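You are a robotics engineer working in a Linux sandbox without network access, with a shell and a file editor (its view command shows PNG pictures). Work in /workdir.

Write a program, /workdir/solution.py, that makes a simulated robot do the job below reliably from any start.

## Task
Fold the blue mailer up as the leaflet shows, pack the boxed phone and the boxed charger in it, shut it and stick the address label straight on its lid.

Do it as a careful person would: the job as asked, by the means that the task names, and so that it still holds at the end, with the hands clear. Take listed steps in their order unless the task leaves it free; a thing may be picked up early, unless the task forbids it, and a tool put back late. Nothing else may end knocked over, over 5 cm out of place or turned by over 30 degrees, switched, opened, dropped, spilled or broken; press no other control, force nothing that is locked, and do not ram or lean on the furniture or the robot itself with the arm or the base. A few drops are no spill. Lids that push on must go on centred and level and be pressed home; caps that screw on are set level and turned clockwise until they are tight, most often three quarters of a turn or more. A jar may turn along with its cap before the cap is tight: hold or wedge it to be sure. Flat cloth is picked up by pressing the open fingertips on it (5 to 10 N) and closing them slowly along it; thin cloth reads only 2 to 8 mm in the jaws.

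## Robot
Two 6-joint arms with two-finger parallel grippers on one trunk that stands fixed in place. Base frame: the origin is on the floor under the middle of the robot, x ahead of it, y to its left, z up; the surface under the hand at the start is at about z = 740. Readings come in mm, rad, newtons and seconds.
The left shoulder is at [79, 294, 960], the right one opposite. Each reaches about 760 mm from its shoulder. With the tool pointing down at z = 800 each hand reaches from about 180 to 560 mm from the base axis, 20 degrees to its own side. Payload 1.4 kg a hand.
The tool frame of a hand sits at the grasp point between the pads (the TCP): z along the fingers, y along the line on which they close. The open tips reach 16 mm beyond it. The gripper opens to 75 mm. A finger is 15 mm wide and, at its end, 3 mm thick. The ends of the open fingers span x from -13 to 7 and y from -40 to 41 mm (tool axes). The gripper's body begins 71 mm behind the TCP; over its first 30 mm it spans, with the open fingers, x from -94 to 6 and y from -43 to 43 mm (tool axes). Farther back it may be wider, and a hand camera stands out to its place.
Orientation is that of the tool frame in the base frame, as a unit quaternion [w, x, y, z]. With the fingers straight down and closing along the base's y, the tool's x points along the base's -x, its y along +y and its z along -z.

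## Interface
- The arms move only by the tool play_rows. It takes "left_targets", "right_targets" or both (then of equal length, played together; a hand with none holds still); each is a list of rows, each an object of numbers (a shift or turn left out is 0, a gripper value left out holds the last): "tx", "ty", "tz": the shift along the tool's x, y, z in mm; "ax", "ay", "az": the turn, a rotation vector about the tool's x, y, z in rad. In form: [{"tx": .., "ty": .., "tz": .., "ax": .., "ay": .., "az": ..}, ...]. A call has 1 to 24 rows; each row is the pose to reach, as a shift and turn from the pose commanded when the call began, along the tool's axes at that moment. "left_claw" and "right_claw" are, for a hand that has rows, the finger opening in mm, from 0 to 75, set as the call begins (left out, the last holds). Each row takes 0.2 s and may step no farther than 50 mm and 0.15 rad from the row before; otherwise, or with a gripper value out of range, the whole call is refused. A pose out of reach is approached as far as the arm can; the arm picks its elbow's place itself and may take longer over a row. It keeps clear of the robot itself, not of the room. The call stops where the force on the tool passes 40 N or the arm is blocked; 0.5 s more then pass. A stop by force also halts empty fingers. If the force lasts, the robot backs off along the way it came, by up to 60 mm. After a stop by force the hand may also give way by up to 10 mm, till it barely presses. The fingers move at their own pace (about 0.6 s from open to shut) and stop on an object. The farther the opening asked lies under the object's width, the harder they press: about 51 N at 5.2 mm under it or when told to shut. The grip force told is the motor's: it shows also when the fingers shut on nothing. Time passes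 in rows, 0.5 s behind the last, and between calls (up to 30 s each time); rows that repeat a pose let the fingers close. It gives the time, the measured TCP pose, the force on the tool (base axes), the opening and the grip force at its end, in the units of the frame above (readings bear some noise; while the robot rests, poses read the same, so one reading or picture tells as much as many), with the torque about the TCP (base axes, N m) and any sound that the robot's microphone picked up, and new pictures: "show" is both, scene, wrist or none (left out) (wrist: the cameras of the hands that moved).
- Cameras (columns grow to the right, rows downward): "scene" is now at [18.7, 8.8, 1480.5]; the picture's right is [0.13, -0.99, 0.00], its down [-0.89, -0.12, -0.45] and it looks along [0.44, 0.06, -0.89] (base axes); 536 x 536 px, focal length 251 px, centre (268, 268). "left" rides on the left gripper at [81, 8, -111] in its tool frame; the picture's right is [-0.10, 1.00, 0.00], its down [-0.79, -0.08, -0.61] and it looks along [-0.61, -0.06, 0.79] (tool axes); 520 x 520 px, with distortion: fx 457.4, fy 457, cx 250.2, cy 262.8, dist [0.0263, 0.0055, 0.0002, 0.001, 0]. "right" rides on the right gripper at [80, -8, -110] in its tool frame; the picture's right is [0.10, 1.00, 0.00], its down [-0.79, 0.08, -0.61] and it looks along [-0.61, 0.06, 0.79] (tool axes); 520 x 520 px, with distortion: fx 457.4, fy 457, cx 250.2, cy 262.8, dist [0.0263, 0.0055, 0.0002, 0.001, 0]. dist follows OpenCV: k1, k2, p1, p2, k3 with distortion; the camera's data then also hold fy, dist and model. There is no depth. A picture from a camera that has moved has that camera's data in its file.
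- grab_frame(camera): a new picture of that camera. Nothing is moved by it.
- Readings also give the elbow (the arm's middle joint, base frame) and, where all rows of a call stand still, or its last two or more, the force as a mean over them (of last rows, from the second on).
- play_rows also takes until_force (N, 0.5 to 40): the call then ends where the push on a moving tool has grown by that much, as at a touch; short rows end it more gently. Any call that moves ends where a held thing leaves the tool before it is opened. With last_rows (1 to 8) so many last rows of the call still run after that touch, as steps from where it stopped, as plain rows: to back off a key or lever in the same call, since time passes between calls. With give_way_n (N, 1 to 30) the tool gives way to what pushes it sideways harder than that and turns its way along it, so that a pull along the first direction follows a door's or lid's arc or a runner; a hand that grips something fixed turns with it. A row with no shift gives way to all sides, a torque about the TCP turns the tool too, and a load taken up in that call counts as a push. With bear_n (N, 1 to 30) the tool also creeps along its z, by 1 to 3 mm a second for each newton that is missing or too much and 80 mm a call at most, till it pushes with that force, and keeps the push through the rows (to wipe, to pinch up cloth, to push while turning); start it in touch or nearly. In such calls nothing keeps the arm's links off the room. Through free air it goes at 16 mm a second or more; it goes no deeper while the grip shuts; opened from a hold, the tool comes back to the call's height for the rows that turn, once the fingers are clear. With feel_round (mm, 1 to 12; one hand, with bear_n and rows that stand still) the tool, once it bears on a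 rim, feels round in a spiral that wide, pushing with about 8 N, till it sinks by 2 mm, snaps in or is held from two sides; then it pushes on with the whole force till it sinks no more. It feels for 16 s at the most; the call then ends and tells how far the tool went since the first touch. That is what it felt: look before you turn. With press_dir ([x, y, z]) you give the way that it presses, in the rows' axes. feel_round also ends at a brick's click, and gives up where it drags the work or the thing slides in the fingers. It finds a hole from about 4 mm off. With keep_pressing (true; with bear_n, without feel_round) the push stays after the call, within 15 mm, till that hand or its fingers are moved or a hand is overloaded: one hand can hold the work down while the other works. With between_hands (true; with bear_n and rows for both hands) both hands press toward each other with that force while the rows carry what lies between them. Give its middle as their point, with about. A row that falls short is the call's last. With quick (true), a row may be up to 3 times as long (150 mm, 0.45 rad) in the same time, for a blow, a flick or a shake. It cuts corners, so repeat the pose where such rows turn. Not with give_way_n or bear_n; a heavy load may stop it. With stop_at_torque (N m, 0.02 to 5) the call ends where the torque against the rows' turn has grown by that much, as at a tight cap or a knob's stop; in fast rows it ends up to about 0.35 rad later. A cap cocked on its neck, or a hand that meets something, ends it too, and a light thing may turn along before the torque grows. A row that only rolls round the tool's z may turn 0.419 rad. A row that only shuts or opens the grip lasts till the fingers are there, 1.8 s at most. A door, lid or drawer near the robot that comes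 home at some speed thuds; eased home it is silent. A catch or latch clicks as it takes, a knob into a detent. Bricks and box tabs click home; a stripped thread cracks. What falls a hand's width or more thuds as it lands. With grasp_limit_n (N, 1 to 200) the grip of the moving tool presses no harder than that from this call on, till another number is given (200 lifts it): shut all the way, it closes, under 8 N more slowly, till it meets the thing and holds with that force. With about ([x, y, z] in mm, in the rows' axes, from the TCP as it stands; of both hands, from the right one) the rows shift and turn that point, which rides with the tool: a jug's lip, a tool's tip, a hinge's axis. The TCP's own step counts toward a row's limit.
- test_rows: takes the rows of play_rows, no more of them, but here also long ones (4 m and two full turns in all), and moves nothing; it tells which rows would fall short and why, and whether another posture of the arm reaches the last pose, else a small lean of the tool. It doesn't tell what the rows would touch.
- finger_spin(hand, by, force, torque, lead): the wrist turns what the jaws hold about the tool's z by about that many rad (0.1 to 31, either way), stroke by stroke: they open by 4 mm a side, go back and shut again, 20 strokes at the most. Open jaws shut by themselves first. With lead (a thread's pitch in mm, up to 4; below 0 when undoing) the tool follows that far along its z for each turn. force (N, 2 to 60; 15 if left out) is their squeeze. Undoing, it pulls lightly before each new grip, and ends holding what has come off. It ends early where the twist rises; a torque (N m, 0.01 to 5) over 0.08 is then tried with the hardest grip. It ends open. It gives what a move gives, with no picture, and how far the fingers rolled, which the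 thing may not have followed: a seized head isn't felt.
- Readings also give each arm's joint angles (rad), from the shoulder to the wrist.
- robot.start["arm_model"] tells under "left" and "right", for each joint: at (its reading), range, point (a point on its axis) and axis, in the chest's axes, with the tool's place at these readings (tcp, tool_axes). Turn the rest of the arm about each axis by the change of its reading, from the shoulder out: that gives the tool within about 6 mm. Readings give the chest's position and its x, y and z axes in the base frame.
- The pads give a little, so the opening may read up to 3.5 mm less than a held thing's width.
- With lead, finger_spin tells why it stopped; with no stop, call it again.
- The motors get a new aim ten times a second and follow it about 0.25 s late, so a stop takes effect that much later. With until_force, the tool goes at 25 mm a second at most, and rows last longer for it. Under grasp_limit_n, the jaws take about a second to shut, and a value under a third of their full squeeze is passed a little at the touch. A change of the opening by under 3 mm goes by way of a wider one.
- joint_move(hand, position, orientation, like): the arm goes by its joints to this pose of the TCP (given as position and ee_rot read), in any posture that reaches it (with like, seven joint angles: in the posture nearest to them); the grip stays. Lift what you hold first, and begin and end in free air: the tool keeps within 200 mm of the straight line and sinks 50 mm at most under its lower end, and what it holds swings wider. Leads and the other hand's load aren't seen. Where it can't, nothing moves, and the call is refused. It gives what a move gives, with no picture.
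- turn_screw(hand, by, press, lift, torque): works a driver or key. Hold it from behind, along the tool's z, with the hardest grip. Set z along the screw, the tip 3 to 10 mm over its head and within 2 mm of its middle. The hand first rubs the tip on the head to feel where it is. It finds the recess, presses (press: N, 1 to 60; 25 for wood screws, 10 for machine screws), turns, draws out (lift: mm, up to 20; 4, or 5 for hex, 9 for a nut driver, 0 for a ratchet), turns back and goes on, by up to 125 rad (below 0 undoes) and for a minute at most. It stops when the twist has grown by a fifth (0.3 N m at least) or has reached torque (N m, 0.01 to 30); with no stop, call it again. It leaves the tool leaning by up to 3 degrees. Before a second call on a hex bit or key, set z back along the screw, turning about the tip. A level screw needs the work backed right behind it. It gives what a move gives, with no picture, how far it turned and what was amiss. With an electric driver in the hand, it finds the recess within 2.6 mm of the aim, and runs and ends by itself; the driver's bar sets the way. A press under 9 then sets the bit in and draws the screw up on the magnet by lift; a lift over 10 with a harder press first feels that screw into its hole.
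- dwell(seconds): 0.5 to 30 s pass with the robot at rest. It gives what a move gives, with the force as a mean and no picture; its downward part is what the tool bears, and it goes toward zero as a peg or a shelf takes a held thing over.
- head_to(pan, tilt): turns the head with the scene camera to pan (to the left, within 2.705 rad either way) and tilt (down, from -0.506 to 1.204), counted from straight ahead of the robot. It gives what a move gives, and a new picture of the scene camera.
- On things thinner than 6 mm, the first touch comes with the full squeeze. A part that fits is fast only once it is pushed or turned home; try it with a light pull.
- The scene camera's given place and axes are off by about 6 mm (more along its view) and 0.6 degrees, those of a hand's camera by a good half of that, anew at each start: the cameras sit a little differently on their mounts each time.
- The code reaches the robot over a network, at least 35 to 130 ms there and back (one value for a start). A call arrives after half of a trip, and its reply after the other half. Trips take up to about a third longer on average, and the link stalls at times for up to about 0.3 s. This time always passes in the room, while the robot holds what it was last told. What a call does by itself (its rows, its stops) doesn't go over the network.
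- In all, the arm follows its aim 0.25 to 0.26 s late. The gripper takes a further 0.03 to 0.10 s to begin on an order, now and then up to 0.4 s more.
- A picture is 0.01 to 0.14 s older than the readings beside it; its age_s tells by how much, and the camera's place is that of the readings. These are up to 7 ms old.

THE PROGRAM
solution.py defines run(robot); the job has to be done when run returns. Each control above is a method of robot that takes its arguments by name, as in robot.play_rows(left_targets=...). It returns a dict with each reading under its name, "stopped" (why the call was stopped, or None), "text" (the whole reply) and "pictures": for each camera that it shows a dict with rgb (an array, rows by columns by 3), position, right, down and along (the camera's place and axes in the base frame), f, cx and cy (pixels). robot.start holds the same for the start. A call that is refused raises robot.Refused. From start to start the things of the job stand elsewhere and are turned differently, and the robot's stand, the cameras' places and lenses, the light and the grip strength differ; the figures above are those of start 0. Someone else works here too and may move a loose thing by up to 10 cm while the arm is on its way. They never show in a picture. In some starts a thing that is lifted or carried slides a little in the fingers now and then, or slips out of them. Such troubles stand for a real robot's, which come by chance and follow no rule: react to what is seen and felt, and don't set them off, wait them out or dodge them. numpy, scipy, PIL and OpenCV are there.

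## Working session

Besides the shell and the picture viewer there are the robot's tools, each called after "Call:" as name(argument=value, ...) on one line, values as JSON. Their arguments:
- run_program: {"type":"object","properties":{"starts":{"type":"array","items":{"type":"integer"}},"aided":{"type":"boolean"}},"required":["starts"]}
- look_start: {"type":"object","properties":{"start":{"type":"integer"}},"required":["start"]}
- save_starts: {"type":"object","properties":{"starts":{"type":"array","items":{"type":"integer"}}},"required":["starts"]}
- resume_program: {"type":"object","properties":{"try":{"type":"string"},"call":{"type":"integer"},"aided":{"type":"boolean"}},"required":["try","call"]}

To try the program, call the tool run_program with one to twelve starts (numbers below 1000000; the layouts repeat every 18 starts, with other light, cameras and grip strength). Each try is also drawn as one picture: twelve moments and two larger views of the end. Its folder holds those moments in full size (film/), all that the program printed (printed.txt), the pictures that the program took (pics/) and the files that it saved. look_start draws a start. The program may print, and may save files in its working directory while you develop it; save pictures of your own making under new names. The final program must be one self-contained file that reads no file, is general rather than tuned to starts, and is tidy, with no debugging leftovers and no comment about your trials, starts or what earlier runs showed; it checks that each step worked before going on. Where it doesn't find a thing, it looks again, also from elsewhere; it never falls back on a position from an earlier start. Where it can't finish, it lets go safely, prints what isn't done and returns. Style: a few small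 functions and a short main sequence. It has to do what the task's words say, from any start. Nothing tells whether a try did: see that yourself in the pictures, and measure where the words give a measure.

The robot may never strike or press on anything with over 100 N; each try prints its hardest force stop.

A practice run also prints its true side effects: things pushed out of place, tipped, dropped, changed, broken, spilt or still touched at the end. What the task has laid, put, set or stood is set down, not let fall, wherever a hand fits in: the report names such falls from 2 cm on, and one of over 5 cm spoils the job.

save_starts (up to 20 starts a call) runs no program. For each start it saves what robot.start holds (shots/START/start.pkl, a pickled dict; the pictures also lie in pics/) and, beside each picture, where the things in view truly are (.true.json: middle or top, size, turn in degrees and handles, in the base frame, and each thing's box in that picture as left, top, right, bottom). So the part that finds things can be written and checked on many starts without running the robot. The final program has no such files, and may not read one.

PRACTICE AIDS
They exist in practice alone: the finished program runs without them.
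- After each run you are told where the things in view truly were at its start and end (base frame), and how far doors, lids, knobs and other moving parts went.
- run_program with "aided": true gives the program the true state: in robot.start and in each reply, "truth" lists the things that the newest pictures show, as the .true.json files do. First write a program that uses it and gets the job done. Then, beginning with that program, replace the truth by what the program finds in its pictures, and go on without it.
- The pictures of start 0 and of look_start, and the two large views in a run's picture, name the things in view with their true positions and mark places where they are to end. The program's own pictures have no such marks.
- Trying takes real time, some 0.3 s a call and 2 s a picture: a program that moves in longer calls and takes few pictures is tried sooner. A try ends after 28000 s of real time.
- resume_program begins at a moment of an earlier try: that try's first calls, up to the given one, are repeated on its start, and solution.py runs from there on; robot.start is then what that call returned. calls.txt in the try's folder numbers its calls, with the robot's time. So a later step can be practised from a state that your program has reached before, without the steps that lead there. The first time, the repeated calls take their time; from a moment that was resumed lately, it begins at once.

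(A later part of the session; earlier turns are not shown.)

```bash
cd /workdir; cat dev/h.py dev/build.py dev/sub.py dev/lg.sh
```

```text
# ---- dev harness (options set above: UNTIL, RESUME, TRUTH, ...)
import sys, os, pickle, time, traceback, copy
np.set_printoptions(precision=1, suppress=True, linewidth=250)
OPT = lambda k, d=None: globals().get(k, d)
LOG = open('log.txt', 'w', buffering=1)
def log(*a): print(*a, file=LOG)
AB = {'front wall':'F','back wall':'B','lid':'Lid','tuck flap':'Tk','left front ear':'lfe','right front ear':'rfe','left back ear':'lbe','right back ear':'rbe','left outer wall':'lo','left wall top':'lt','left inner wall':'li','right outer wall':'ro','right wall top':'rt','right inner wall':'ri','left lid wing':'lw','right lid wing':'rw'}
KEY = {'front wall':'front','back wall':'back','lid':'lid','tuck flap':'tuck',**{f'{h} {a}':(b,s) for h,s in SIDE.items() for a,b in (('front ear','front ear'),('back ear','back ear'),('outer wall','outer'),('wall top','top'),('inner wall','inner'),('lid wing','wing'))}}
SHORT = {KEY[k]: v for k, v in AB.items()}
def show(A): return ' '.join(f'{SHORT[k]}={v:.0f}' for k, v in A.items() if abs(v) > 1.5)
class Spy:
    def __init__(s, robot):
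        s.r, s.n, s.start, s.Refused, s.T, s.fresh, s.cell, s.clock = robot, 0, robot.start, robot.Refused, {}, {}, None, 0
        s.note(robot.start)
    def note(s, r):
        s.fresh = {t['name']: t for t in r.get('truth', [])}; s.T.update(s.fresh); s.clock = r.get('clock', s.clock)
    def __getattr__(s, name):
        def f(**kw):
            try: r = getattr(s.r, name)(**kw)
            except s.Refused as e: s.n += 1; log('   REFUSED', s.n, name, e); raise
            s.n += 1; s.note(r); s.last = r
            extra = [l for l in r['text'].split('\n') if not l.startswith(('left_', 'right_', 'chest', 'head', 'clock', 'taken', 'stops so')) and 'joints allow' not in l]
            if extra: log('   !', s.n, extra)
            return r
        return f
    def angles(s): return {KEY[n[12:]]: t['now'] for n, t in s.T.items() if n[12:] in KEY and n.startswith('blue')}
    def pose(s):
        m = s.T.get('blue mailer')
        if not m: return None
        P, Q = [(0, 0)], [m['centre'][:2]]
        for n, p in (('front wall', (-51.6, 0)), ('back wall', (51.6, 0)), ('left outer wall', (0, 93.2)), ('right outer wall', (0, -93.2))):
            if 'blue mailer ' + n in s.fresh: P.append(p); Q.append(s.fresh['blue mailer ' + n]['pivot'][:2])
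        P, Q = np.array(P, float), np.array(Q, float); a = m['yaw'] + 90; H = (P - P.mean(0)).T @ (Q - Q.mean(0))
        if len(P) > 3: a = np.degrees(np.arctan2(H[0, 1] - H[1, 0], H[0, 0] + H[1, 1]))
        return on_table(*(Q.mean(0) - turn(Z, a)[:2, :2] @ P.mean(0)), a)
    def state(s):
        M = s.pose()
        return '' if M is None else f"M[{M[0,3]:.0f} {M[1,3]:.0f} {heading(M):.1f}]" + (f" t{s.T['blue mailer']['tilt']:.0f}" if s.T['blue mailer']['tilt'] > .5 else '') + ' ' + show(s.angles())
def caller():
    names = [f.name + ':' + str(f.lineno) for f in traceback.extract_stack() if f.name not in ('move', 'play', 'go', 'logged', '_move', 'caller', '<lambda>', 'traced') and f.filename == __file__]
    return '/'.join(n.split(':')[0] for n in names[-2:-1]) + '/' + names[-1]
_move = Rig.move
def logged(cell, paths, **kw):
    try: _move(cell, paths, **kw)
    finally:
      for hand in paths:
        a = cell.arms[hand]; M = inv(cell.mailer.pose); p, g = apply(M @ a.pose, 16 * Z), apply(M @ a.goal, 16 * Z)
        log(f'{cell.robot.n:3d} {caller():28s} {hand[0]} {p} e{p-g} w{a.width:.0f} g{a.grip:.0f} r{np.linalg.norm(cell.robot.last[hand+"_contact_force"]):.0f} |', cell.robot.state())
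        if OPT('FILM') and any(k in caller() for k in FILM): cell.robot.grab_frame(camera='scene'); cell.robot.grab_frame(camera=hand)
Rig.move = logged
def dump(name, data):
    with open(name, 'ab') as f: pickle.dump(data, f)
def bare(view):
    v = copy.copy(view); v.__dict__ = {k: x for k, x in view.__dict__.items() if k in ('name', 'picture', 'given', 'mount', 'q', 'way', 'camera', 'tint')}
    return v.__dict__
def pose_err(P, M): return f'[{P[0,3]-M[0,3]:.1f} {P[1,3]-M[1,3]:.1f} {heading(P)-heading(M):.1f}]'
_track = track
def track(cell, views, doubt=()):
    t = time.process_time(); rob = cell.robot; pose, A = _track(cell, views, doubt); TA, TM = rob.angles(), rob.pose()
    dump('looks.pkl', dict(n=rob.n, views=[bare(v) for v in views], pose=cell.mailer.pose, angles=dict(cell.angles), doubt=list(doubt), TA=TA, TM=TM, T=rob.T, held=cell.held, arms={h: a.shape for h, a in cell.arms.items()}))
    if TM is None: log(f'{rob.n:3d}   TRACK', pose[:2, 3], f'{heading(pose):.1f}', show(A)); return pose, A
    log(f'{rob.n:3d}   TRACK {[v.name[0] for v in views]} err', pose_err(pose, TM), ' '.join(f'{SHORT[k]}:{A[k]:.0f}/{v:.0f}' for k, v in TA.items() if abs(A[k] - v) > 3 or k in doubt), f'({time.process_time()-t:.1f}s)')
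    if OPT('TRUTH'):
        A = {**A, **TA}
        if gap(pose, TM) @ [1, 100] > 9 or TRUTH > 1: pose = TM
    return pose, A
_calibrate = calibrate
def calibrate(cell, views):
    t = time.process_time(); dump('cal.pkl', dict(views=[bare(v) for v in views], pose=cell.mailer.pose, TM=cell.robot.pose(), start=cell.robot.start))
    r = _calibrate(cell, views); TM = cell.robot.pose()
    log('    CAL', r, TM is not None and pose_err(cell.mailer.pose, TM), f'({time.process_time()-t:.1f}s)'); return r
def keep(cell, k, what):
    rob = cell.robot; cell.robot = None
    dump('states.pkl', dict(k=k, what=what, n=rob.n, cell=pickle.dumps(cell.__dict__ | dict(arms={h: a.__dict__ for h, a in cell.arms.items()}, mailer=cell.mailer.__dict__, label=cell.label.__dict__, goods=[g.__dict__ for g in cell.goods])), T=rob.T, start=rob.start if k == 0 or OPT('RESUME') else None))
    cell.robot = rob
def records(path):
    with open(path, 'rb') as f:
        while f.peek(1): yield pickle.load(f)
def restore(rob):
    all_ = list(records(f'/workdir/runs/{RESUME[0]}/states.pkl')); st = [s for s in all_ if s['n'] == RESUME[1]][-1]
    rob.start, rob.n, rob.T = all_[0]['start'], st['n'], st['T']; cell = Cell(rob); d = pickle.loads(st['cell'])
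    for h, a in d.pop('arms').items(): cell.arms[h].__dict__.update(a)
    for t, x in zip([cell.mailer, cell.label, *cell.goods], [d.pop('mailer'), d.pop('label'), *d.pop('goods')]): t.__dict__.update(x)
    cell.__dict__.update(d); return cell, st['k']
class Enough(Exception): pass
_let_go = let_go
def let_go(cell):
    log('   TROUBLE', repr(sys.exc_info()[1])); _let_go(cell)
def run(robot):
    rob = Spy(robot); t0 = time.time(); what = 'prepare'
    cell, first = restore(rob) if OPT('RESUME') else (Cell(rob), -1)
    try:
        if first < 0: prepare(cell)
        if OPT('experiment'): keep(cell, max(first, 0), 'exp'); log('=== exp', rob.n); experiment(cell); raise Enough
        for k, (what, action, aims) in enumerate(job(cell)):
            if k < first: continue
            keep(cell, k, what); log(f'=== {k} {what} (call {rob.n}, clock {rob.clock:.0f}, real {time.time()-t0:.0f}, cpu {time.process_time():.0f})', rob.state())
            if k == OPT('UNTIL'): raise Enough
            step(cell, what, action, aims)
        what = 'END'
    except Enough: pass
    except Exception as e:
        log(traceback.format_exc()); what += ' FAILED ' + repr(e)
    keep(cell, 99, 'stop'); log('=== stop', what, rob.state()); print(what, rob.n, rob.state())
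import sys,glob
def source(): return ''.join(open(f).read() for f in sorted(glob.glob('/workdir/src/p*.py')))
def load():
    import types; m=types.ModuleType('sol'); open('/workdir/dev/sol.py','w').write(source()); sys.path.insert(0,'/workdir/dev'); import sol; return sol
if __name__=='__main__':
    s=source()
    if len(sys.argv)>1: s+='\n\n'+'\n'.join(sys.argv[2:])+'\n'+''.join(open(f'/workdir/dev/{n}.py').read() for n in sys.argv[1].split(','))
    open('/workdir/solution.py','w').write(s)
def sub(f,a,b):
    f='/workdir/src/'+{1:'p1_arm',2:'p2_world',3:'p3_see',4:'p4_fold',5:'p5_pack',6:'p6_main'}[f]+'.py'
    s=open(f).read(); assert s.count(a)==1,(f,a,s.count(a)); open(f,'w').write(s.replace(a,b))
#!/bin/bash
# lg.sh RUN START [pattern] : log without travels and press details
grep -v '/travel:\|/press:\|/lift:' /workdir/runs/$1_start$2/log.txt | sed -e 's/step\///; s/  */ /g; s/\[ /[/g; s/ \]/]/g' | grep -- "${3:-.}" | cut -c1-${4:-170}
```

```bash
cd /workdir && cat dev/dry.py dev/grid.py dev/tv.py dev/off.py; ls runs | tail -12; nproc; free -g
```

```text
"""offline dry run of the opening with a perfect robot (no pictures but the start's)"""
import os,glob,build,pickle,json,time,sys; S=build.load(); from sol import *
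np.set_printoptions(precision=1,suppress=True,linewidth=200)
class Fake:
    class Refused(Exception): pass
    def __init__(s,k):
        s.start=pickle.load(open(f'/workdir/shots/{k}/start.pkl','rb')); s.k=k; s.T={h:read_tool(s.start,h) for h in SIDE}; s.w=dict.fromkeys(SIDE,75); s.n=s.rows=0
    def reply(s):
        r=dict(text='heard: click',stopped=None); s.n+=1
        for h in SIDE:
            a=s.cell.arms[h]; T=fk(h,a.goal_q) if s.soft else s.T[h]
            r.update({h+'_position':T[:3,3],h+'_ee_rot':np.roll(Rotation.from_matrix(T[:3,:3]).as_quat(),1),h+'_width':s.w[h],h+'_finger_force':18})
        return r
    def joint_move(s,hand,position,orientation):
        s.T[hand]=frame(Rotation.from_quat(np.roll(orientation,-1)).as_matrix(),position); s.soft=False; return s.reply()
    def play_rows(s,**kw):
        s.soft=True
        for h in SIDE:
            s.w[h]=kw.get(h+'_claw',s.w[h]); s.rows+=len(kw.get(h+'_targets',[]))
        return s.reply()
    def grab_frame(s,camera):
        for f in sorted(glob.glob(f'/workdir/runs/*_start{s.k}/cal.pkl')): return dict(pictures=dict(scene=pickle.load(open(f,'rb'))['views'][0]['picture']))
        try: return pickle.load(open(f'/workdir/runs/076_start{s.k}/survey.pkl','rb'))
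        except OSError: return s.start
import traceback
NAMES=['table','plate','pole','wallL','wallR','leaflet','feeder','phone','charger']+list(PANELS)+['other','otherbody']
_move=Rig.move; BAD={}
def move(cell,paths,**kw):
    for h,p in paths.items(): check(cell,h,p,**kw)
    _move(cell,paths,**kw)
def check(cell,hand,path,**kw):
    fr=[f for f in traceback.extract_stack() if f.name not in('move','check','together','go','<lambda>','<module>')]; trav=fr[-1].name=='travel'
    who=[f for f in fr if f.name not in('travel','press','lift','follow','approach')][-1]; key=f'{who.name}:{who.lineno} {hand[0]}'+(' T' if trav else '')
    sp=Space(cell,hand,kw.get('jaws') or cell.arms[hand].width)
    for T,_ in path:
        m=margin(hand,T); r=sp.room(ik(hand,T)); b=BAD.setdefault(key,{})
        if m<.05: b['reach']=min(b.get('reach',9),round(m,2))
        for n,v,lim in zip(NAMES,r,[-18,-8,-10,-8,-8,-8,-8]+[-9 if trav else -99]*19+[-15,-25]):
            if v<lim: b[n]=min(b.get(n,9),round(v))
Rig.move=move
def look(cell,doubt=()):
    free=[hand for hand in SIDE if not cell.held or hand!=cell.held[0]]
    for hand in sorted(free,key=lambda hand:cell.arms[hand].goal[2,3]): stand_by(cell,hand)
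S.look=look; S.calibrate=lambda c,v:None; S.approach=lambda h,T,j:h.travel(T,j); S.find_closely=lambda *a:0
mv=Rig.play
class V:
    def __init__(s,*a): pass
for k in map(int,sys.argv[1:]):
    r=Fake(k); c=r.cell=Cell(r); t=time.time(); BAD.clear(); S.View=View
    scene=survey(c); print('start',k,c.mailer.pose[:2,3],round(heading(c.mailer.pose)),'->',c.place[:2,3]); S.View=V
    try:
        learn_arms(c,scene); line_up(c,15); print('prepared',r.n,r.rows,f'{time.time()-t:.0f}s')
        for what,action,aims in __import__('itertools').islice(job(c),int(os.environ.get('N',99))):
            line_up(c,30)
            if what.startswith('pack'): 
                def play(cell,a,**o):
                    if o.get('right_claw')==0 and o.get('grasp_limit_n')==28: o['right_claw']=GOODS[what.split()[-1]][1]
                    mv(cell,a,**o)
                Rig.play=play; action(); Rig.play=mv
            else:
                action()
                if aims: c.angles.update({n:e for n,(_,e) in aims.items()}); look(c)
    except Trouble as e: print('TROUBLE',e,traceback.format_exc().splitlines()[-8:-3:2])
    print('calls',r.n,'rows',r.rows,f'{time.time()-t:.0f}s')
    for key,b in BAD.items():
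        b={k:v for k,v in b.items() if k in NAMES[1:9]+['reach'] or v<-30}
        if b: print('  ',key,' '.join(f'{k}:{v}' for k,v in b.items()))
"""feasible working places per step: grid.py [yaw] [pattern]"""
import sys; args=sys.argv[1:]; sys.argv=sys.argv[:1]
from dry import *
REC=[]
def move(cell,paths,**kw):
  fr=[f for f in traceback.extract_stack() if f.name not in('move','go','<lambda>','<module>')]
  who=[f for f in fr if f.name not in('travel','press','lift','follow','approach','squeeze','bear_down')][-1]
  for hand,path in paths.items():
    a=cell.arms[hand]; M=inv(cell.mailer.pose)
    for T,w in path: REC.append((f'{who.name}'+(cell.spot if who.name=='hold' else '')+' '+hand[0]+(' F' if 'front' in what and 'ear' in what+who.name or 'right the front' in what else ''),(cell.held,dict(cell.angles)),hand,M@T,np.r_[M[:3,:3]@w[:3],M[:3,:3]@w[3:]],kw.get('jaws') or a.width))
    a.goal=path[-1][0]; a.q=a.motors(a.goal)
    if kw.get('jaws') is not None: a.width=max(kw['jaws'],8) if kw['jaws']!=43 else 58
  cell.heard='click'
Rig.move=move
_hold=hold
def hold(cell,side,spot): cell.spot=spot; return _hold(cell,side,spot)
S.hold=hold
S.travel=lambda cell,hand,T,jaws=None,**k: move(cell,{hand:[(T,np.zeros(6))]},jaws=jaws)
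S.stand_by=lambda *a:None; S.look=lambda *a,**k:None
r=Fake(4); c=r.cell=Cell(r); S.View=View; survey(c); c.mailer.pose=on_table(376,36); c.place=c.mailer.pose
for what,action,aims in job(c):
    if aims and 'pack' not in what and 'label' not in what: action(); c.angles.update({n:e for n,(_,e) in aims.items()})
plate=stack([block(np.eye(4),[-77,-420,815],[162,420,858],12),block(np.eye(4),[-50,-50,873],[50,50,1500],30)])
def aim(h,T,w):
    q=ik(h,T); p,ax,tool=chain(h,q); give=(np.cross(ax,apply(tool,16*Z)-p)@w[:3]+ax@w[3:])/STIFF
    give/=max(1,*gap(tool,fk(h,q+give))/[92,.3]); return q+give
if __name__!='__main__': args=['0','zzz']
yaw=float(args[0]) if args else 0
keys=list(dict.fromkeys(k[0] for k in REC)); XS=range(300,441,10)
print(' '*24,' | '.join(f'y={y:<4}'.ljust(len(XS)) for y in (-20,20,60,100)),' x=300..440')
for key in keys:
    if len(args)>1 and args[1] not in key: continue
    rows=[]
    for y in (-20,20,60,100):
        s=''
        for x in XS:
            M=on_table(x,y,yaw); ch='.'
            for k,ln,h,T,w,wd in REC:
                if k!=key: continue
                T=M@T; q=ik(h,T); m=np.minimum(q-Q_MIN,Q_MAX-q)
                if m.min()<.06: ch=str(m.argmin()); break
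                if x<400:
                    cl=clearance(plate,c.arms[h].balls(aim(h,T,np.r_[M[:3,:3]@w[:3],M[:3,:3]@w[3:]]),wd))
                    if cl.min()<0: ch='PO'[cl.argmin()]; break
            s+=ch
        rows.append(s)
    print(key.ljust(24),' | '.join(rows))
"""tv.py RUN n.. : views of looks at these call numbers with the true (green) and found (red) outlines -> v/t.png"""
from off import *
run=sys.argv[1]; start=[s['start'] for s in records(f'/workdir/runs/{run}/states.pkl') if s['start']]
start=start[0] if start else next(records(f'/workdir/runs/{run}/cal.pkl'))['start']
rows=[]
for d in records(f'/workdir/runs/{run}/looks.pkl'):
    if str(d['n']) not in sys.argv[2:]: continue
    ims=[]
    for v in d['views']:
        v=revive(v,start); im=v.picture['rgb'].copy(); g=float(os.environ.get('G',1)); im=(255*(im/255)**g).astype(np.uint8)
        T=inv(v.camera)@(d['TM'] if d['TM'] is not None else d['pose']); c=project(v.picture,apply(T,[10,0,40]))
        h=65 if v.name=='scene' else 200; k=260/h
        A=np.array([[k,0,260-k*c[0]],[0,k,260-k*c[1]]]); im=cv2.warpAffine(im,A,(520,520),flags=cv2.INTER_CUBIC)
        if os.environ.get('O'):
            A_={**d['angles'],**d['TA']}; fr=panel_frames(A_); seen,*_=visible_edges(fr,A_,inv(T)[:3,3])
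            for p in project(v.picture,carried((T@fr)[EDGE_PANEL[seen]],EDGE_POINT[seen])): cv2.circle(im,tuple(np.int32(np.round(A@[*p,1]))),1,(255,255,0),-1)
        ims.append(im)
    rows.append(np.hstack((ims+[0*ims[0]]*3)[:int(os.environ.get('W',2))]))
cv2.imwrite('/workdir/v/t.png',np.vstack(rows)[...,::-1])
"""offline helpers: revive dumped views / states"""
import build,pickle,glob,sys,time,os; S=build.load(); from sol import *
np.set_printoptions(precision=1,suppress=True,linewidth=200)
def records(path):
    with open(path,'rb') as f:
        while f.peek(1): yield pickle.load(f)
def revive(d,start):
    v=View.__new__(View); v.__dict__.update(d); v.sort(*table_tint(start['pictures'][v.name])); return v
class Rob:
    def __init__(s,start): s.start=start
def calibrated(run):
    d=next(records(f'/workdir/runs/{run}/cal.pkl')); c=Cell(Rob(d['start'])); views=[revive(v,d['start']) for v in d['views']]
    c.mailer.pose=d['pose']; return c,views,d
def state(run,k=99):
    al=list(records(f'/workdir/runs/{run}/states.pkl')); st=[s for s in al if s['k']==k][-1]
    start=next((s['start'] for s in al if s['start']),None) or next(records(f'/workdir/runs/{run}/cal.pkl'))['start']
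    cell=Cell(Rob(start)); d=pickle.loads(st['cell']); d.pop('robot')
    for h,a in d.pop('arms').items(): cell.arms[h].__dict__.update(a)
    for t,x in zip([cell.mailer,cell.label,*cell.goods],[d.pop('mailer'),d.pop('label'),*d.pop('goods')]): t.__dict__.update(x)
    cell.__dict__.update(d); return cell,st
078_start1
078_start12
078_start15
078_start16
078_start5
078_start9
079_start0
080_start0
080_start13
080_start14
080_start3
081_start1
2
               total        used        free      shared  buff/cache   available
Mem:               3           0           3           0           0           3
Swap:              0           0           0
```

```bash
cd /workdir && bash dev/lg.sh 080 0 . 190 | head -120
```

```text
 CAL (np.float64(0.49298499340811713), 21) [-2.2 0.3 0.6] (10.6s)
 55 TRACK ['s', 'l', 'r'] err [-1.6 0.3 0.6] (0.4s)
 58 TRACK ['s', 'l'] err [-2.3 0.9 -0.1] lw:3/0 (0.3s)
 61 TRACK ['s', 'r'] err [-2.5 -0.5 0.9] (0.3s)
 63 slide_mailer/together:907 l [0.6 240.8 6.1] e[0.6 0.8 0.1] w0 g26 r6 | M[376 36 4.0] 
 63 slide_mailer/together:907 r [-1.6 -241. 6.4] e[-1.6 -1. 0.4] w0 g35 r5 | M[376 36 4.0] 
 64 slide_mailer/together:907 l [2.2 232.7 1.5] e[2.2 6.7 1.5] w0 g25 r7 | M[376 41 4.0] 
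 64 slide_mailer/together:907 r [-0. -223.3 2.3] e[-0. 2.7 2.3] w0 g35 r5 | M[376 41 4.0] 
 65 slide_mailer/together:907 l [3.3 233.3 0.9] e[-10.7 7.7 0.9] w0 g25 r10 | M[373 41 3.0] 
 65 slide_mailer/together:907 r [-8.1 -224.1 2.3] e[13.9 0.8 2.3] w0 g35 r7 | M[373 41 3.0] 
 66 slide_mailer/together:907 l [0.6 245.7 25.3] e[0.6 1.7 0.3] w0 g25 r3 | M[373 41 3.0] 
 66 slide_mailer/together:907 r [0.8 -246.6 24.9] e[0.8 -2.6 -0.1] w0 g35 r3 | M[373 41 3.0] 
 73 TRACK ['s', 'l', 'r'] err [-1.3 0.0 0.2] (0.5s)
 76 TRACK ['s', 'l'] err [-2.6 1.0 0.2] lw:4/0 rw:3/0 (0.4s)
 79 TRACK ['s', 'r'] err [-2.2 -1.4 0.5] (0.2s)
 81 slide_mailer/together:907 l [0.2 240.8 5.1] e[0.2 0.8 -0.9] w0 g26 r4 | M[373 41 3.0] 
 81 slide_mailer/together:907 r [-0.3 -240.5 5.] e[-0.3 -0.5 -1.] w0 g37 r1 | M[373 41 3.0] 
 82 slide_mailer/together:907 l [2.7 228.2 1.2] e[2.7 2.2 1.2] w0 g26 r4 | M[373 40 3.0] 
 82 slide_mailer/together:907 r [2.7 -228.5 2.] e[2.7 -2.5 2.] w0 g38 r5 | M[373 40 3.0] 
 83 slide_mailer/together:907 l [4.2 227.4 1.] e[-6.6 6.4 1.] w0 g25 r9 | M[372 40 3.0] 
 83 slide_mailer/together:907 r [-2. -228.8 2.1] e[12.7 1.5 2.1] w0 g37 r5 | M[372 40 3.0] 
 84 slide_mailer/together:907 l [0.2 246.1 25.7] e[0.2 2.1 0.7] w0 g25 r4 | M[372 40 2.0] 
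 84 slide_mailer/together:907 r [-0.1 -246. 25.1] e[-0.1 -2. 0.1] w0 g37 r4 | M[372 40 2.0] 
 91 TRACK ['s', 'l', 'r'] err [-1.7 0.1 0.6] (0.5s)
=== 0 start the front wall (call 91, clock 184, real 195, cpu 27) M[372 40 2.0] 
 94 TRACK ['s', 'l'] err [-1.8 -0.0 0.2] rw:3/0 (0.4s)
 99 pry_front:952 l [-88.2 42. 0.4] e[-5.6 -3. -0.6] w60 g14 r17 | M[369 40 2.6] 
100 pry_front:953 l [-86.2 41.4 9.3] e[1.2 -0.7 -0.9] w60 g13 r16 | M[369 40 2.6] F=16
101 pry_front:956 l [-78. 41.7 19.1] e[3.3 0.4 -1.4] w60 g12 r15 | M[369 40 2.6] F=38
 ! 102 ['stopped in row 2 (left hand): the held thing left the tool; the commanded pose is now the measured one']
102 pry_front:957 l [-78.6 38.3 22.9] e[0. 0. 0.] w48 g0 r6 | M[371 40 2.8] F=13
 TROUBLE Trouble('stopped in row 2 (left hand): the held thing left the tool; the commanded pose is now the measured one')
103 let_go/let_go:1487 l [-75.6 36.8 25.9] e[3. -1.5 3.] w66 g0 r7 | M[371 40 2.8] F=13
108 TRACK ['s', 'l', 'r'] err [-1.5 0.1 -0.3] lt:3/0 li:3/-0 F:13/13 (0.8s)
111 TRACK ['s', 'l'] err [-1.8 -0.0 0.0] lt:3/0 li:3/-0 rw:3/0 (0.2s)
120 pry_front:952 l [-84.6 44.6 0.1] e[-3.6 -0.4 -1.] w64 g11 r21 | M[368 40 2.8] F=13
121 pry_front:953 l [-83.9 44.1 9.5] e[-0.2 -0.7 -1.2] w59 g10 r17 | M[369 40 2.8] F=31
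122 pry_front:956 l [-76.1 44.3 19.2] e[3.1 0.2 -1.1] w58 g9 r16 | M[369 40 2.8] F=53
123 pry_front:957 l [-76.6 42.9 24.7] e[2.6 -1.2 2.4] w45 g0 r1 | M[376 39 2.8] F=24
124 pry_front:958 l [-88. 44.5 83.8] e[0.3 0.4 -1.2] w70 g0 r6 | M[376 40 2.6] F=21
128 TRACK ['s', 'l', 'r'] err [-1.2 -0.2 -0.4] lt:3/0 li:3/-0 F:21/21 (0.7s)
=== 1 raise the back wall (call 128, clock 240, real 259, cpu 31) M[376 40 3.0] F=21
131 TRACK ['s', 'r'] err [-2.3 0.1 -0.0] rt:3/0 rw:3/0 (0.2s)
133 raise_back:984 r [-63.8 -0.1 34.8] e[-1.2 -0.1 -2.2] w75 g0 r6 | M[376 40 2.4] F=21
134 raise_back:985 r [-63.7 0. 14.1] e[-1.1 0. 2.1] w75 g0 r11 | M[374 40 2.6] t15 F=14
138 raise_back:987 l [230.2 106.8 8.7] e[-3.3 1.8 -2.9] w0 g39 r3 | M[374 40 2.6] t15 F=14
139 raise_back:988 l [229.9 59. 15.4] e[0.1 5. -3.5] w0 g40 r10 | M[374 39 2.5] t14 F=14
140 raise_back:989 r [-61.7 -1.6 5.4] e[0.6 -1.6 -1.5] w75 g0 r24 | M[376 39 2.2] F=7 B=12 Lid=8
141 raise_back:990 l [56.3 46.2 164.6] e[-8.3 1.2 -6.6] w0 g39 r7 | M[378 38 0.6] F=7 B=87 Lid=8
142 raise_back:991 l [207.5 48. 86.3] e[-0.2 2.8 -2.6] w0 g40 r4 | M[378 38 0.6] F=7 B=38
152 TRACK ['s', 'l'] err [-0.3 -0.9 0.3] lt:3/-0 lo:-3/0 li:3/-0 F:10/12 B:38/37 rt:3/-0 ro:-3/-0 (0.9s)
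=== 2 lift the front wall (call 152, clock 291, real 322, cpu 35) M[377 37 0.7] F=12 B=37
158 pry_front:952 l [-86.2 41.9 -0.] e[-4.6 -3.1 -1.1] w60 g9 r21 | M[376 37 1.0] F=12 B=37
159 pry_front:953 l [-83.8 41.9 8.8] e[1.5 -0.1 -1.4] w58 g11 r16 | M[377 37 1.0] F=29 B=37
160 pry_front:956 l [-76.2 42.3 18.5] e[2.8 0.6 -1.7] w58 g12 r19 | M[377 37 1.0] F=52 B=37
161 pry_front:957 l [-81.5 43.1 27.6] e[-2.5 1.3 5.5] w43 g0 r8 | M[379 37 0.4] F=31 B=36
162 pry_front:958 l [-89.1 42.2 83.3] e[-0.8 0.5 -1.7] w70 g0 r6 | M[379 37 0.4] F=23 B=36
165 TRACK ['s', 'l'] err [0.2 -1.1 0.2] lt:3/-0 lo:-4/0 li:3/-0 F:21/23 ri:3/0 rt:4/-0 ro:-4/-0 (0.7s)
=== 3 fold the front wall (call 165, clock 316, real 359, cpu 36) M[379 37 0.4] F=23 B=36
171 fold_front:1017 l [-83.2 0.9 18.] e[4.1 -3.9 8.3] w29 g18 r15 | M[379 37 0.4] F=44 B=36
172 fold_front:1019 l [-69.2 0.7 34.8] e[17.6 -4.1 3.5] w6 g14 r1 | M[378 37 0.6] F=74 B=36
173 fold_front:1019 l [-58. 1.4 39.8] e[-6.4 -3.4 -10.7] w3 g26 r4 | M[375 37 1.2] F=90 B=36 ro=-2
174 fold_front:1020 l [-31. 3. 29.] e[-8.2 -1.8 -12.1] w3 g51 r13 | M[380 38 0.0] F=127 B=36
175 fold_front:1022 l [-18.7 7.1 20.4] e[1.7 4.1 -2.9] w26 g2 r3 | M[380 38 0.0] F=129 B=35
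176 fold_front:1023 l [-16.8 7.5 24.9] e[0.5 0.5 -0.2] w26 g1 r6 | M[380 38 0.0] F=135 B=35
177 fold_front/bear_down:935 l [-17.4 7.2 24.1] e[-0.5 -0.2 -0.8] w26 g2 r9 | M[380 38 0.0] F=136 B=35
178 fold_front/bear_down:935 l [-16.5 7.7 22.1] e[0.8 0.5 -2.] w26 g3 r16 | M[380 38 0.0] lfe=-4 F=139 rfe=-4 B=35
179 fold_front/bear_down:935 l [-16.4 8.2 20.4] e[0.2 0.5 -1.7] w26 g4 r22 | M[380 38 0.0] lfe=-7 F=141 rfe=-7 B=35
180 fold_front:1025 l [-72.2 8.6 89.3] e[2.2 0.4 -1.1] w25 g0 r5 | M[380 38 0.0] F=74 B=35
183 TRACK ['s', 'l'] err [0.1 -0.5 0.1] lt:3/0 lo:-4/0 li:3/-0 F:74/74 ri:4/0 rt:4/-0 ro:-4/-0 (0.7s)
=== 4 fold the back wall (call 183, clock 350, real 408, cpu 38) M[380 38 0.1] F=74 B=35
186 fold_back:1032 l [212.2 47.3 72.6] e[-2.6 1.6 -2.5] w0 g38 r6 | M[380 38 0.0] t1 F=74 B=35
188 fold_back:1033 l [-2.3 28.3 91.4] e[-12.9 5. -10.5] w0 g38 r6 | M[380 38 0.1] F=74 B=119 Lid=6
189 fold_back:1034 l [5. 22.7 48.5] e[-9.1 2.7 2.5] w0 g38 r6 | M[380 38 0.2] F=74 B=136
190 fold_back/bear_down:935 l [0.3 23.8 44.8] e[-4.6 1.1 -3.7] w0 g38 r10 | M[380 38 0.2] lbe=-5 F=74 B=139 rbe=-5
191 fold_back/bear_down:935 l [-4.2 24.8 40.] e[-4.5 0.9 -4.9] w0 g38 r15 | M[380 38 0.2] lbe=-9 F=74 B=142 rbe=-9
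192 fold_back/bear_down:935 l [-7.3 25.3 36.7] e[-3.1 0.5 -3.2] w0 g39 r19 | M[380 38 0.2] lbe=-16 F=74 B=145 rbe=-16
193 fold_back:1036 l [-1.8 22.4 41.8] e[5.5 -2.9 5.1] w0 g39 r8 | M[380 38 0.2] lbe=-20 F=74 B=144 rbe=-20
194 fold_back:1037 l [89.9 47.6 168.6] e[0.4 2.6 -2.5] w0 g38 r11 | M[379 38 0.0] lbe=-6 F=74 B=80 rbe=-6
198 TRACK ['s', 'l'] err [0.2 -0.3 0.3] lt:4/0 lo:-5/0 li:4/-0 B:80/80 ri:4/0 rt:5/0 ro:-5/-1 (0.5s)
=== 5 fold the left back ear (call 198, clock 386, real 459, cpu 39) M[379 38 0.1] lbe=-6 F=74 B=80 rbe=-6
205 TRACK ['s', 'r'] err [-0.9 0.3 -0.1] lt:4/0 lo:-4/0 li:4/0 ri:4/0 rt:5/0 (0.3s)
213 fold_back_ear:1055 l [77.6 114.2 12.] e[-1.8 0.7 -3.] w0 g37 r8 | M[379 38 0.0] lbe=-6 F=74 B=80 rbe=-6
214 fold_back_ear:1056 l [20.3 96.1 18.3] e[-1.2 -0.9 -1.7] w0 g37 r6 | M[379 38 0.0] lbe=89 F=74 B=80 rbe=-6
215 fold_back_ear:1057 l [45.4 62.9 18.] e[-0.6 0.6 -4.] w0 g37 r5 | M[379 38 0.0] lbe=171 F=74 B=62 rbe=-6
216 fold_back_ear:1058 l [1.2 85.4 60.] e[0.2 3.1 -2.] w0 g37 r7 | M[379 38 0.0] lbe=88 F=74 B=62 rbe=-6
221 TRACK ['s', 'l'] err [0.0 -0.8 0.1] lt:4/0 lo:-5/0 li:4/0 lbe:87/88 B:61/62 ri:4/0 rt:5/0 ro:-5/0 (0.8s)
=== 6 fold the left front ear (call 221, clock 438, real 522, cpu 43) M[379 38 0.1] lbe=88 F=74 B=62 rbe=-6
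224 fold_front_ear:1068 l [-112.9 124.3 23.] e[0.1 0.3 0.] w62 g0 r5 | M[379 38 0.0] lbe=88 F=74 B=62 rbe=-6
225 fold_front_ear:1069 l [-71.4 112.3 17.4] e[-19.4 15.3 -5.6] w62 g0 r11 | M[386 34 -5.0] lfe=14 lbe=87 F=100 B=62 rbe=-6
226 fold_front_ear:1070 l [-72.8 100.4 15.8] e[-18.8 36.4 -7.2] w61 g0 r23 | M[388 30 -6.8] lfe=2 lbe=87 F=100 B=62 rbe=-6
227 fold_front_ear/squeeze:1077 l [-55. 70.5 15.9] e[-5. 6.5 -7.1] w0 g39 r6 | M[388 29 -6.9] lfe=2 lbe=87 F=87 B=62 rbe=-6
228 fold_front_ear/squeeze:1078 l [-64.4 71.4 18.3] e[-28.4 7.4 -4.7] w43 g0 r13 | M[389 28 -7.5] lfe=5 lbe=87 F=99 B=62 rbe=-6
229 fold_front_ear:1072 l [-37.4 63.3 81.9] e[-1.4 -0.7 -1.1] w44 g0 r4 | M[390 27 -8.3] lbe=87 F=81 B=62 rbe=-6
233 TRACK ['s', 'l'] err [-0.4 -2.1 0.2] lt:4/0 lo:-3/0 li:4/0 lfe:5/1 F:74/80 ri:3/0 rt:4/0 ro:-4/0 (0.6s)
240 TRACK ['s', 'l'] err [-1.1 1.3 0.5] lfe:5/1 F:74/80 ri:4/0 rt:4/0 ro:-3/0 (0.3s)
244 TRACK ['s', 'r'] err [-2.4 -0.7 -0.1] lt:4/0 lo:-3/0 li:4/0 lfe:5/1 F:74/80 (0.4s)
246 slide_mailer/together:907 l [-1.7 241.4 4.5] e[-1.7 1.4 -1.5] w0 g40 r6 | M[390 27 -8.0] lbe=87 F=80 B=62 rbe=-6
246 slide_mailer/together:907 r [-1.3 -240.8 4.9] e[-1.3 -0.8 -1.1] w0 g26 r3 | M[390 27 -8.0] lbe=87 F=80 B=62 rbe=-6
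247 slide_mailer/together:907 l [2.7 224.8 1.5] e[2.7 -1.2 1.5] w0 g40 r6 | M[390 22 -8.0] lbe=87 F=80 B=62 rbe=-6
247 slide_mailer/together:907 r [-2.5 -231.3 2.1] e[-2.5 -5.3 2.1] w0 g25 r6 | M[390 22 -8.0] lbe=87 F=80 B=62 rbe=-6
248 slide_mailer/together:907 l [-27.2 222.9 2.4] e[24.7 2.1 2.4] w0 g39 r7 | M[376 24 -4.0] lbe=87 F=80 B=62 rbe=-6
248 slide_mailer/together:907 r [-0.5 -231.7 1.8] e[-13.9 -5.2 1.8] w0 g25 r9 | M[376 24 -4.0] lbe=87 F=80 B=62 rbe=-6
249 slide_mailer/together:907 l [0.9 244.9 23.] e[0.9 0.9 -2.] w0 g39 r6 | M[371 24 -3.0] lbe=87 F=80 B=62 rbe=-6
249 slide_mailer/together:907 r [0.7 -243.7 25.8] e[0.7 0.3 0.8] w0 g26 r3 | M[371 24 -3.0] lbe=87 F=80 B=62 rbe=-6
256 TRACK ['s', 'l', 'r'] err [-1.5 0.3 0.0] lt:4/0 lo:-4/0 li:4/-0 lfe:5/1 F:76/79 ri:3/-0 rt:4/-0 ro:-4/0 (0.4s)
260 TRACK ['s', 'r'] err [-0.8 0.5 -0.0] lt:4/0 lo:-4/0 li:4/-0 lfe:5/1 ri:4/-0 rt:5/-0 (0.4s)
267 fold_front_ear:1068 l [-113.5 124.1 22.3] e[-0.5 0.1 -0.7] w62 g0 r3 | M[371 24 -3.1] lbe=87 F=79 B=63 rbe=-6
268 fold_front_ear:1069 l [-66.5 111.1 18.3] e[-14.5 14.1 -4.7] w61 g0 r12 | M[379 18 -8.9] lfe=17 lbe=87 F=98 B=64 rbe=-6
269 fold_front_ear:1070 l [-69.5 98.9 16.5] e[-15.5 34.9 -6.5] w61 g0 r24 | M[381 15 -10.5] lfe=6 lbe=87 F=98 B=64 rbe=-6
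270 fold_front_ear/squeeze:1077 l [-51.6 68.7 18.] e[-1.6 4.7 -5.] w0 g19 r4 | M[381 13 -10.6] lfe=5 lbe=87 F=86 B=64 rbe=-6
271 fold_front_ear/squeeze:1078 l [-61.9 69.9 19.1] e[-25.9 5.9 -3.9] w43 g0 r11 | M[382 13 -10.9] lfe=5 lbe=87 F=98 B=64 rbe=-6
272 fold_front_ear:1072 l [-36.7 61.7 83.5] e[-0.7 -2.3 0.5] w44 g0 r4 | M[382 12 -12.1] lfe=5 lbe=87 F=81 B=64 rbe=-6
276 TRACK ['s', 'l'] err [-0.6 -1.5 0.5] lt:4/0 li:4/-0 lfe:29/5 F:75/80 rt:4/-0 ro:-4/0 (0.6s)
283 TRACK ['s', 'l'] err [-1.1 1.3 0.5] lfe:29/5 F:75/80 ri:3/-0 rt:4/-0 (0.3s)
286 TRACK ['s', 'r'] err [-2.8 -0.9 0.5] lt:4/0 li:4/-0 lfe:29/5 F:75/80 (0.3s)
288 slide_mailer/together:907 l [-1. 242.8 6.1] e[-1. 2.8 0.1] w0 g40 r3 | M[382 12 -12.0] lfe=5 lbe=87 F=80 B=64 rbe=-6
288 slide_mailer/together:907 r [-0.8 -239.7 5.6] e[-0.8 0.3 -0.4] w0 g39 r1 | M[382 12 -12.0] lfe=5 lbe=87 F=80 B=64 rbe=-6
289 slide_mailer/together:907 l [4.2 230.4 1.7] e[4.2 4.4 1.7] w0 g39 r7 | M[383 13 -12.0] lfe=5 lbe=87 F=80 B=64 rbe=-6
289 slide_mailer/together:907 r [0.4 -225.7 2.6] e[0.4 0.3 2.6] w0 g39 r4 | M[383 13 -12.0] lfe=5 lbe=87 F=80 B=64 rbe=-6
```

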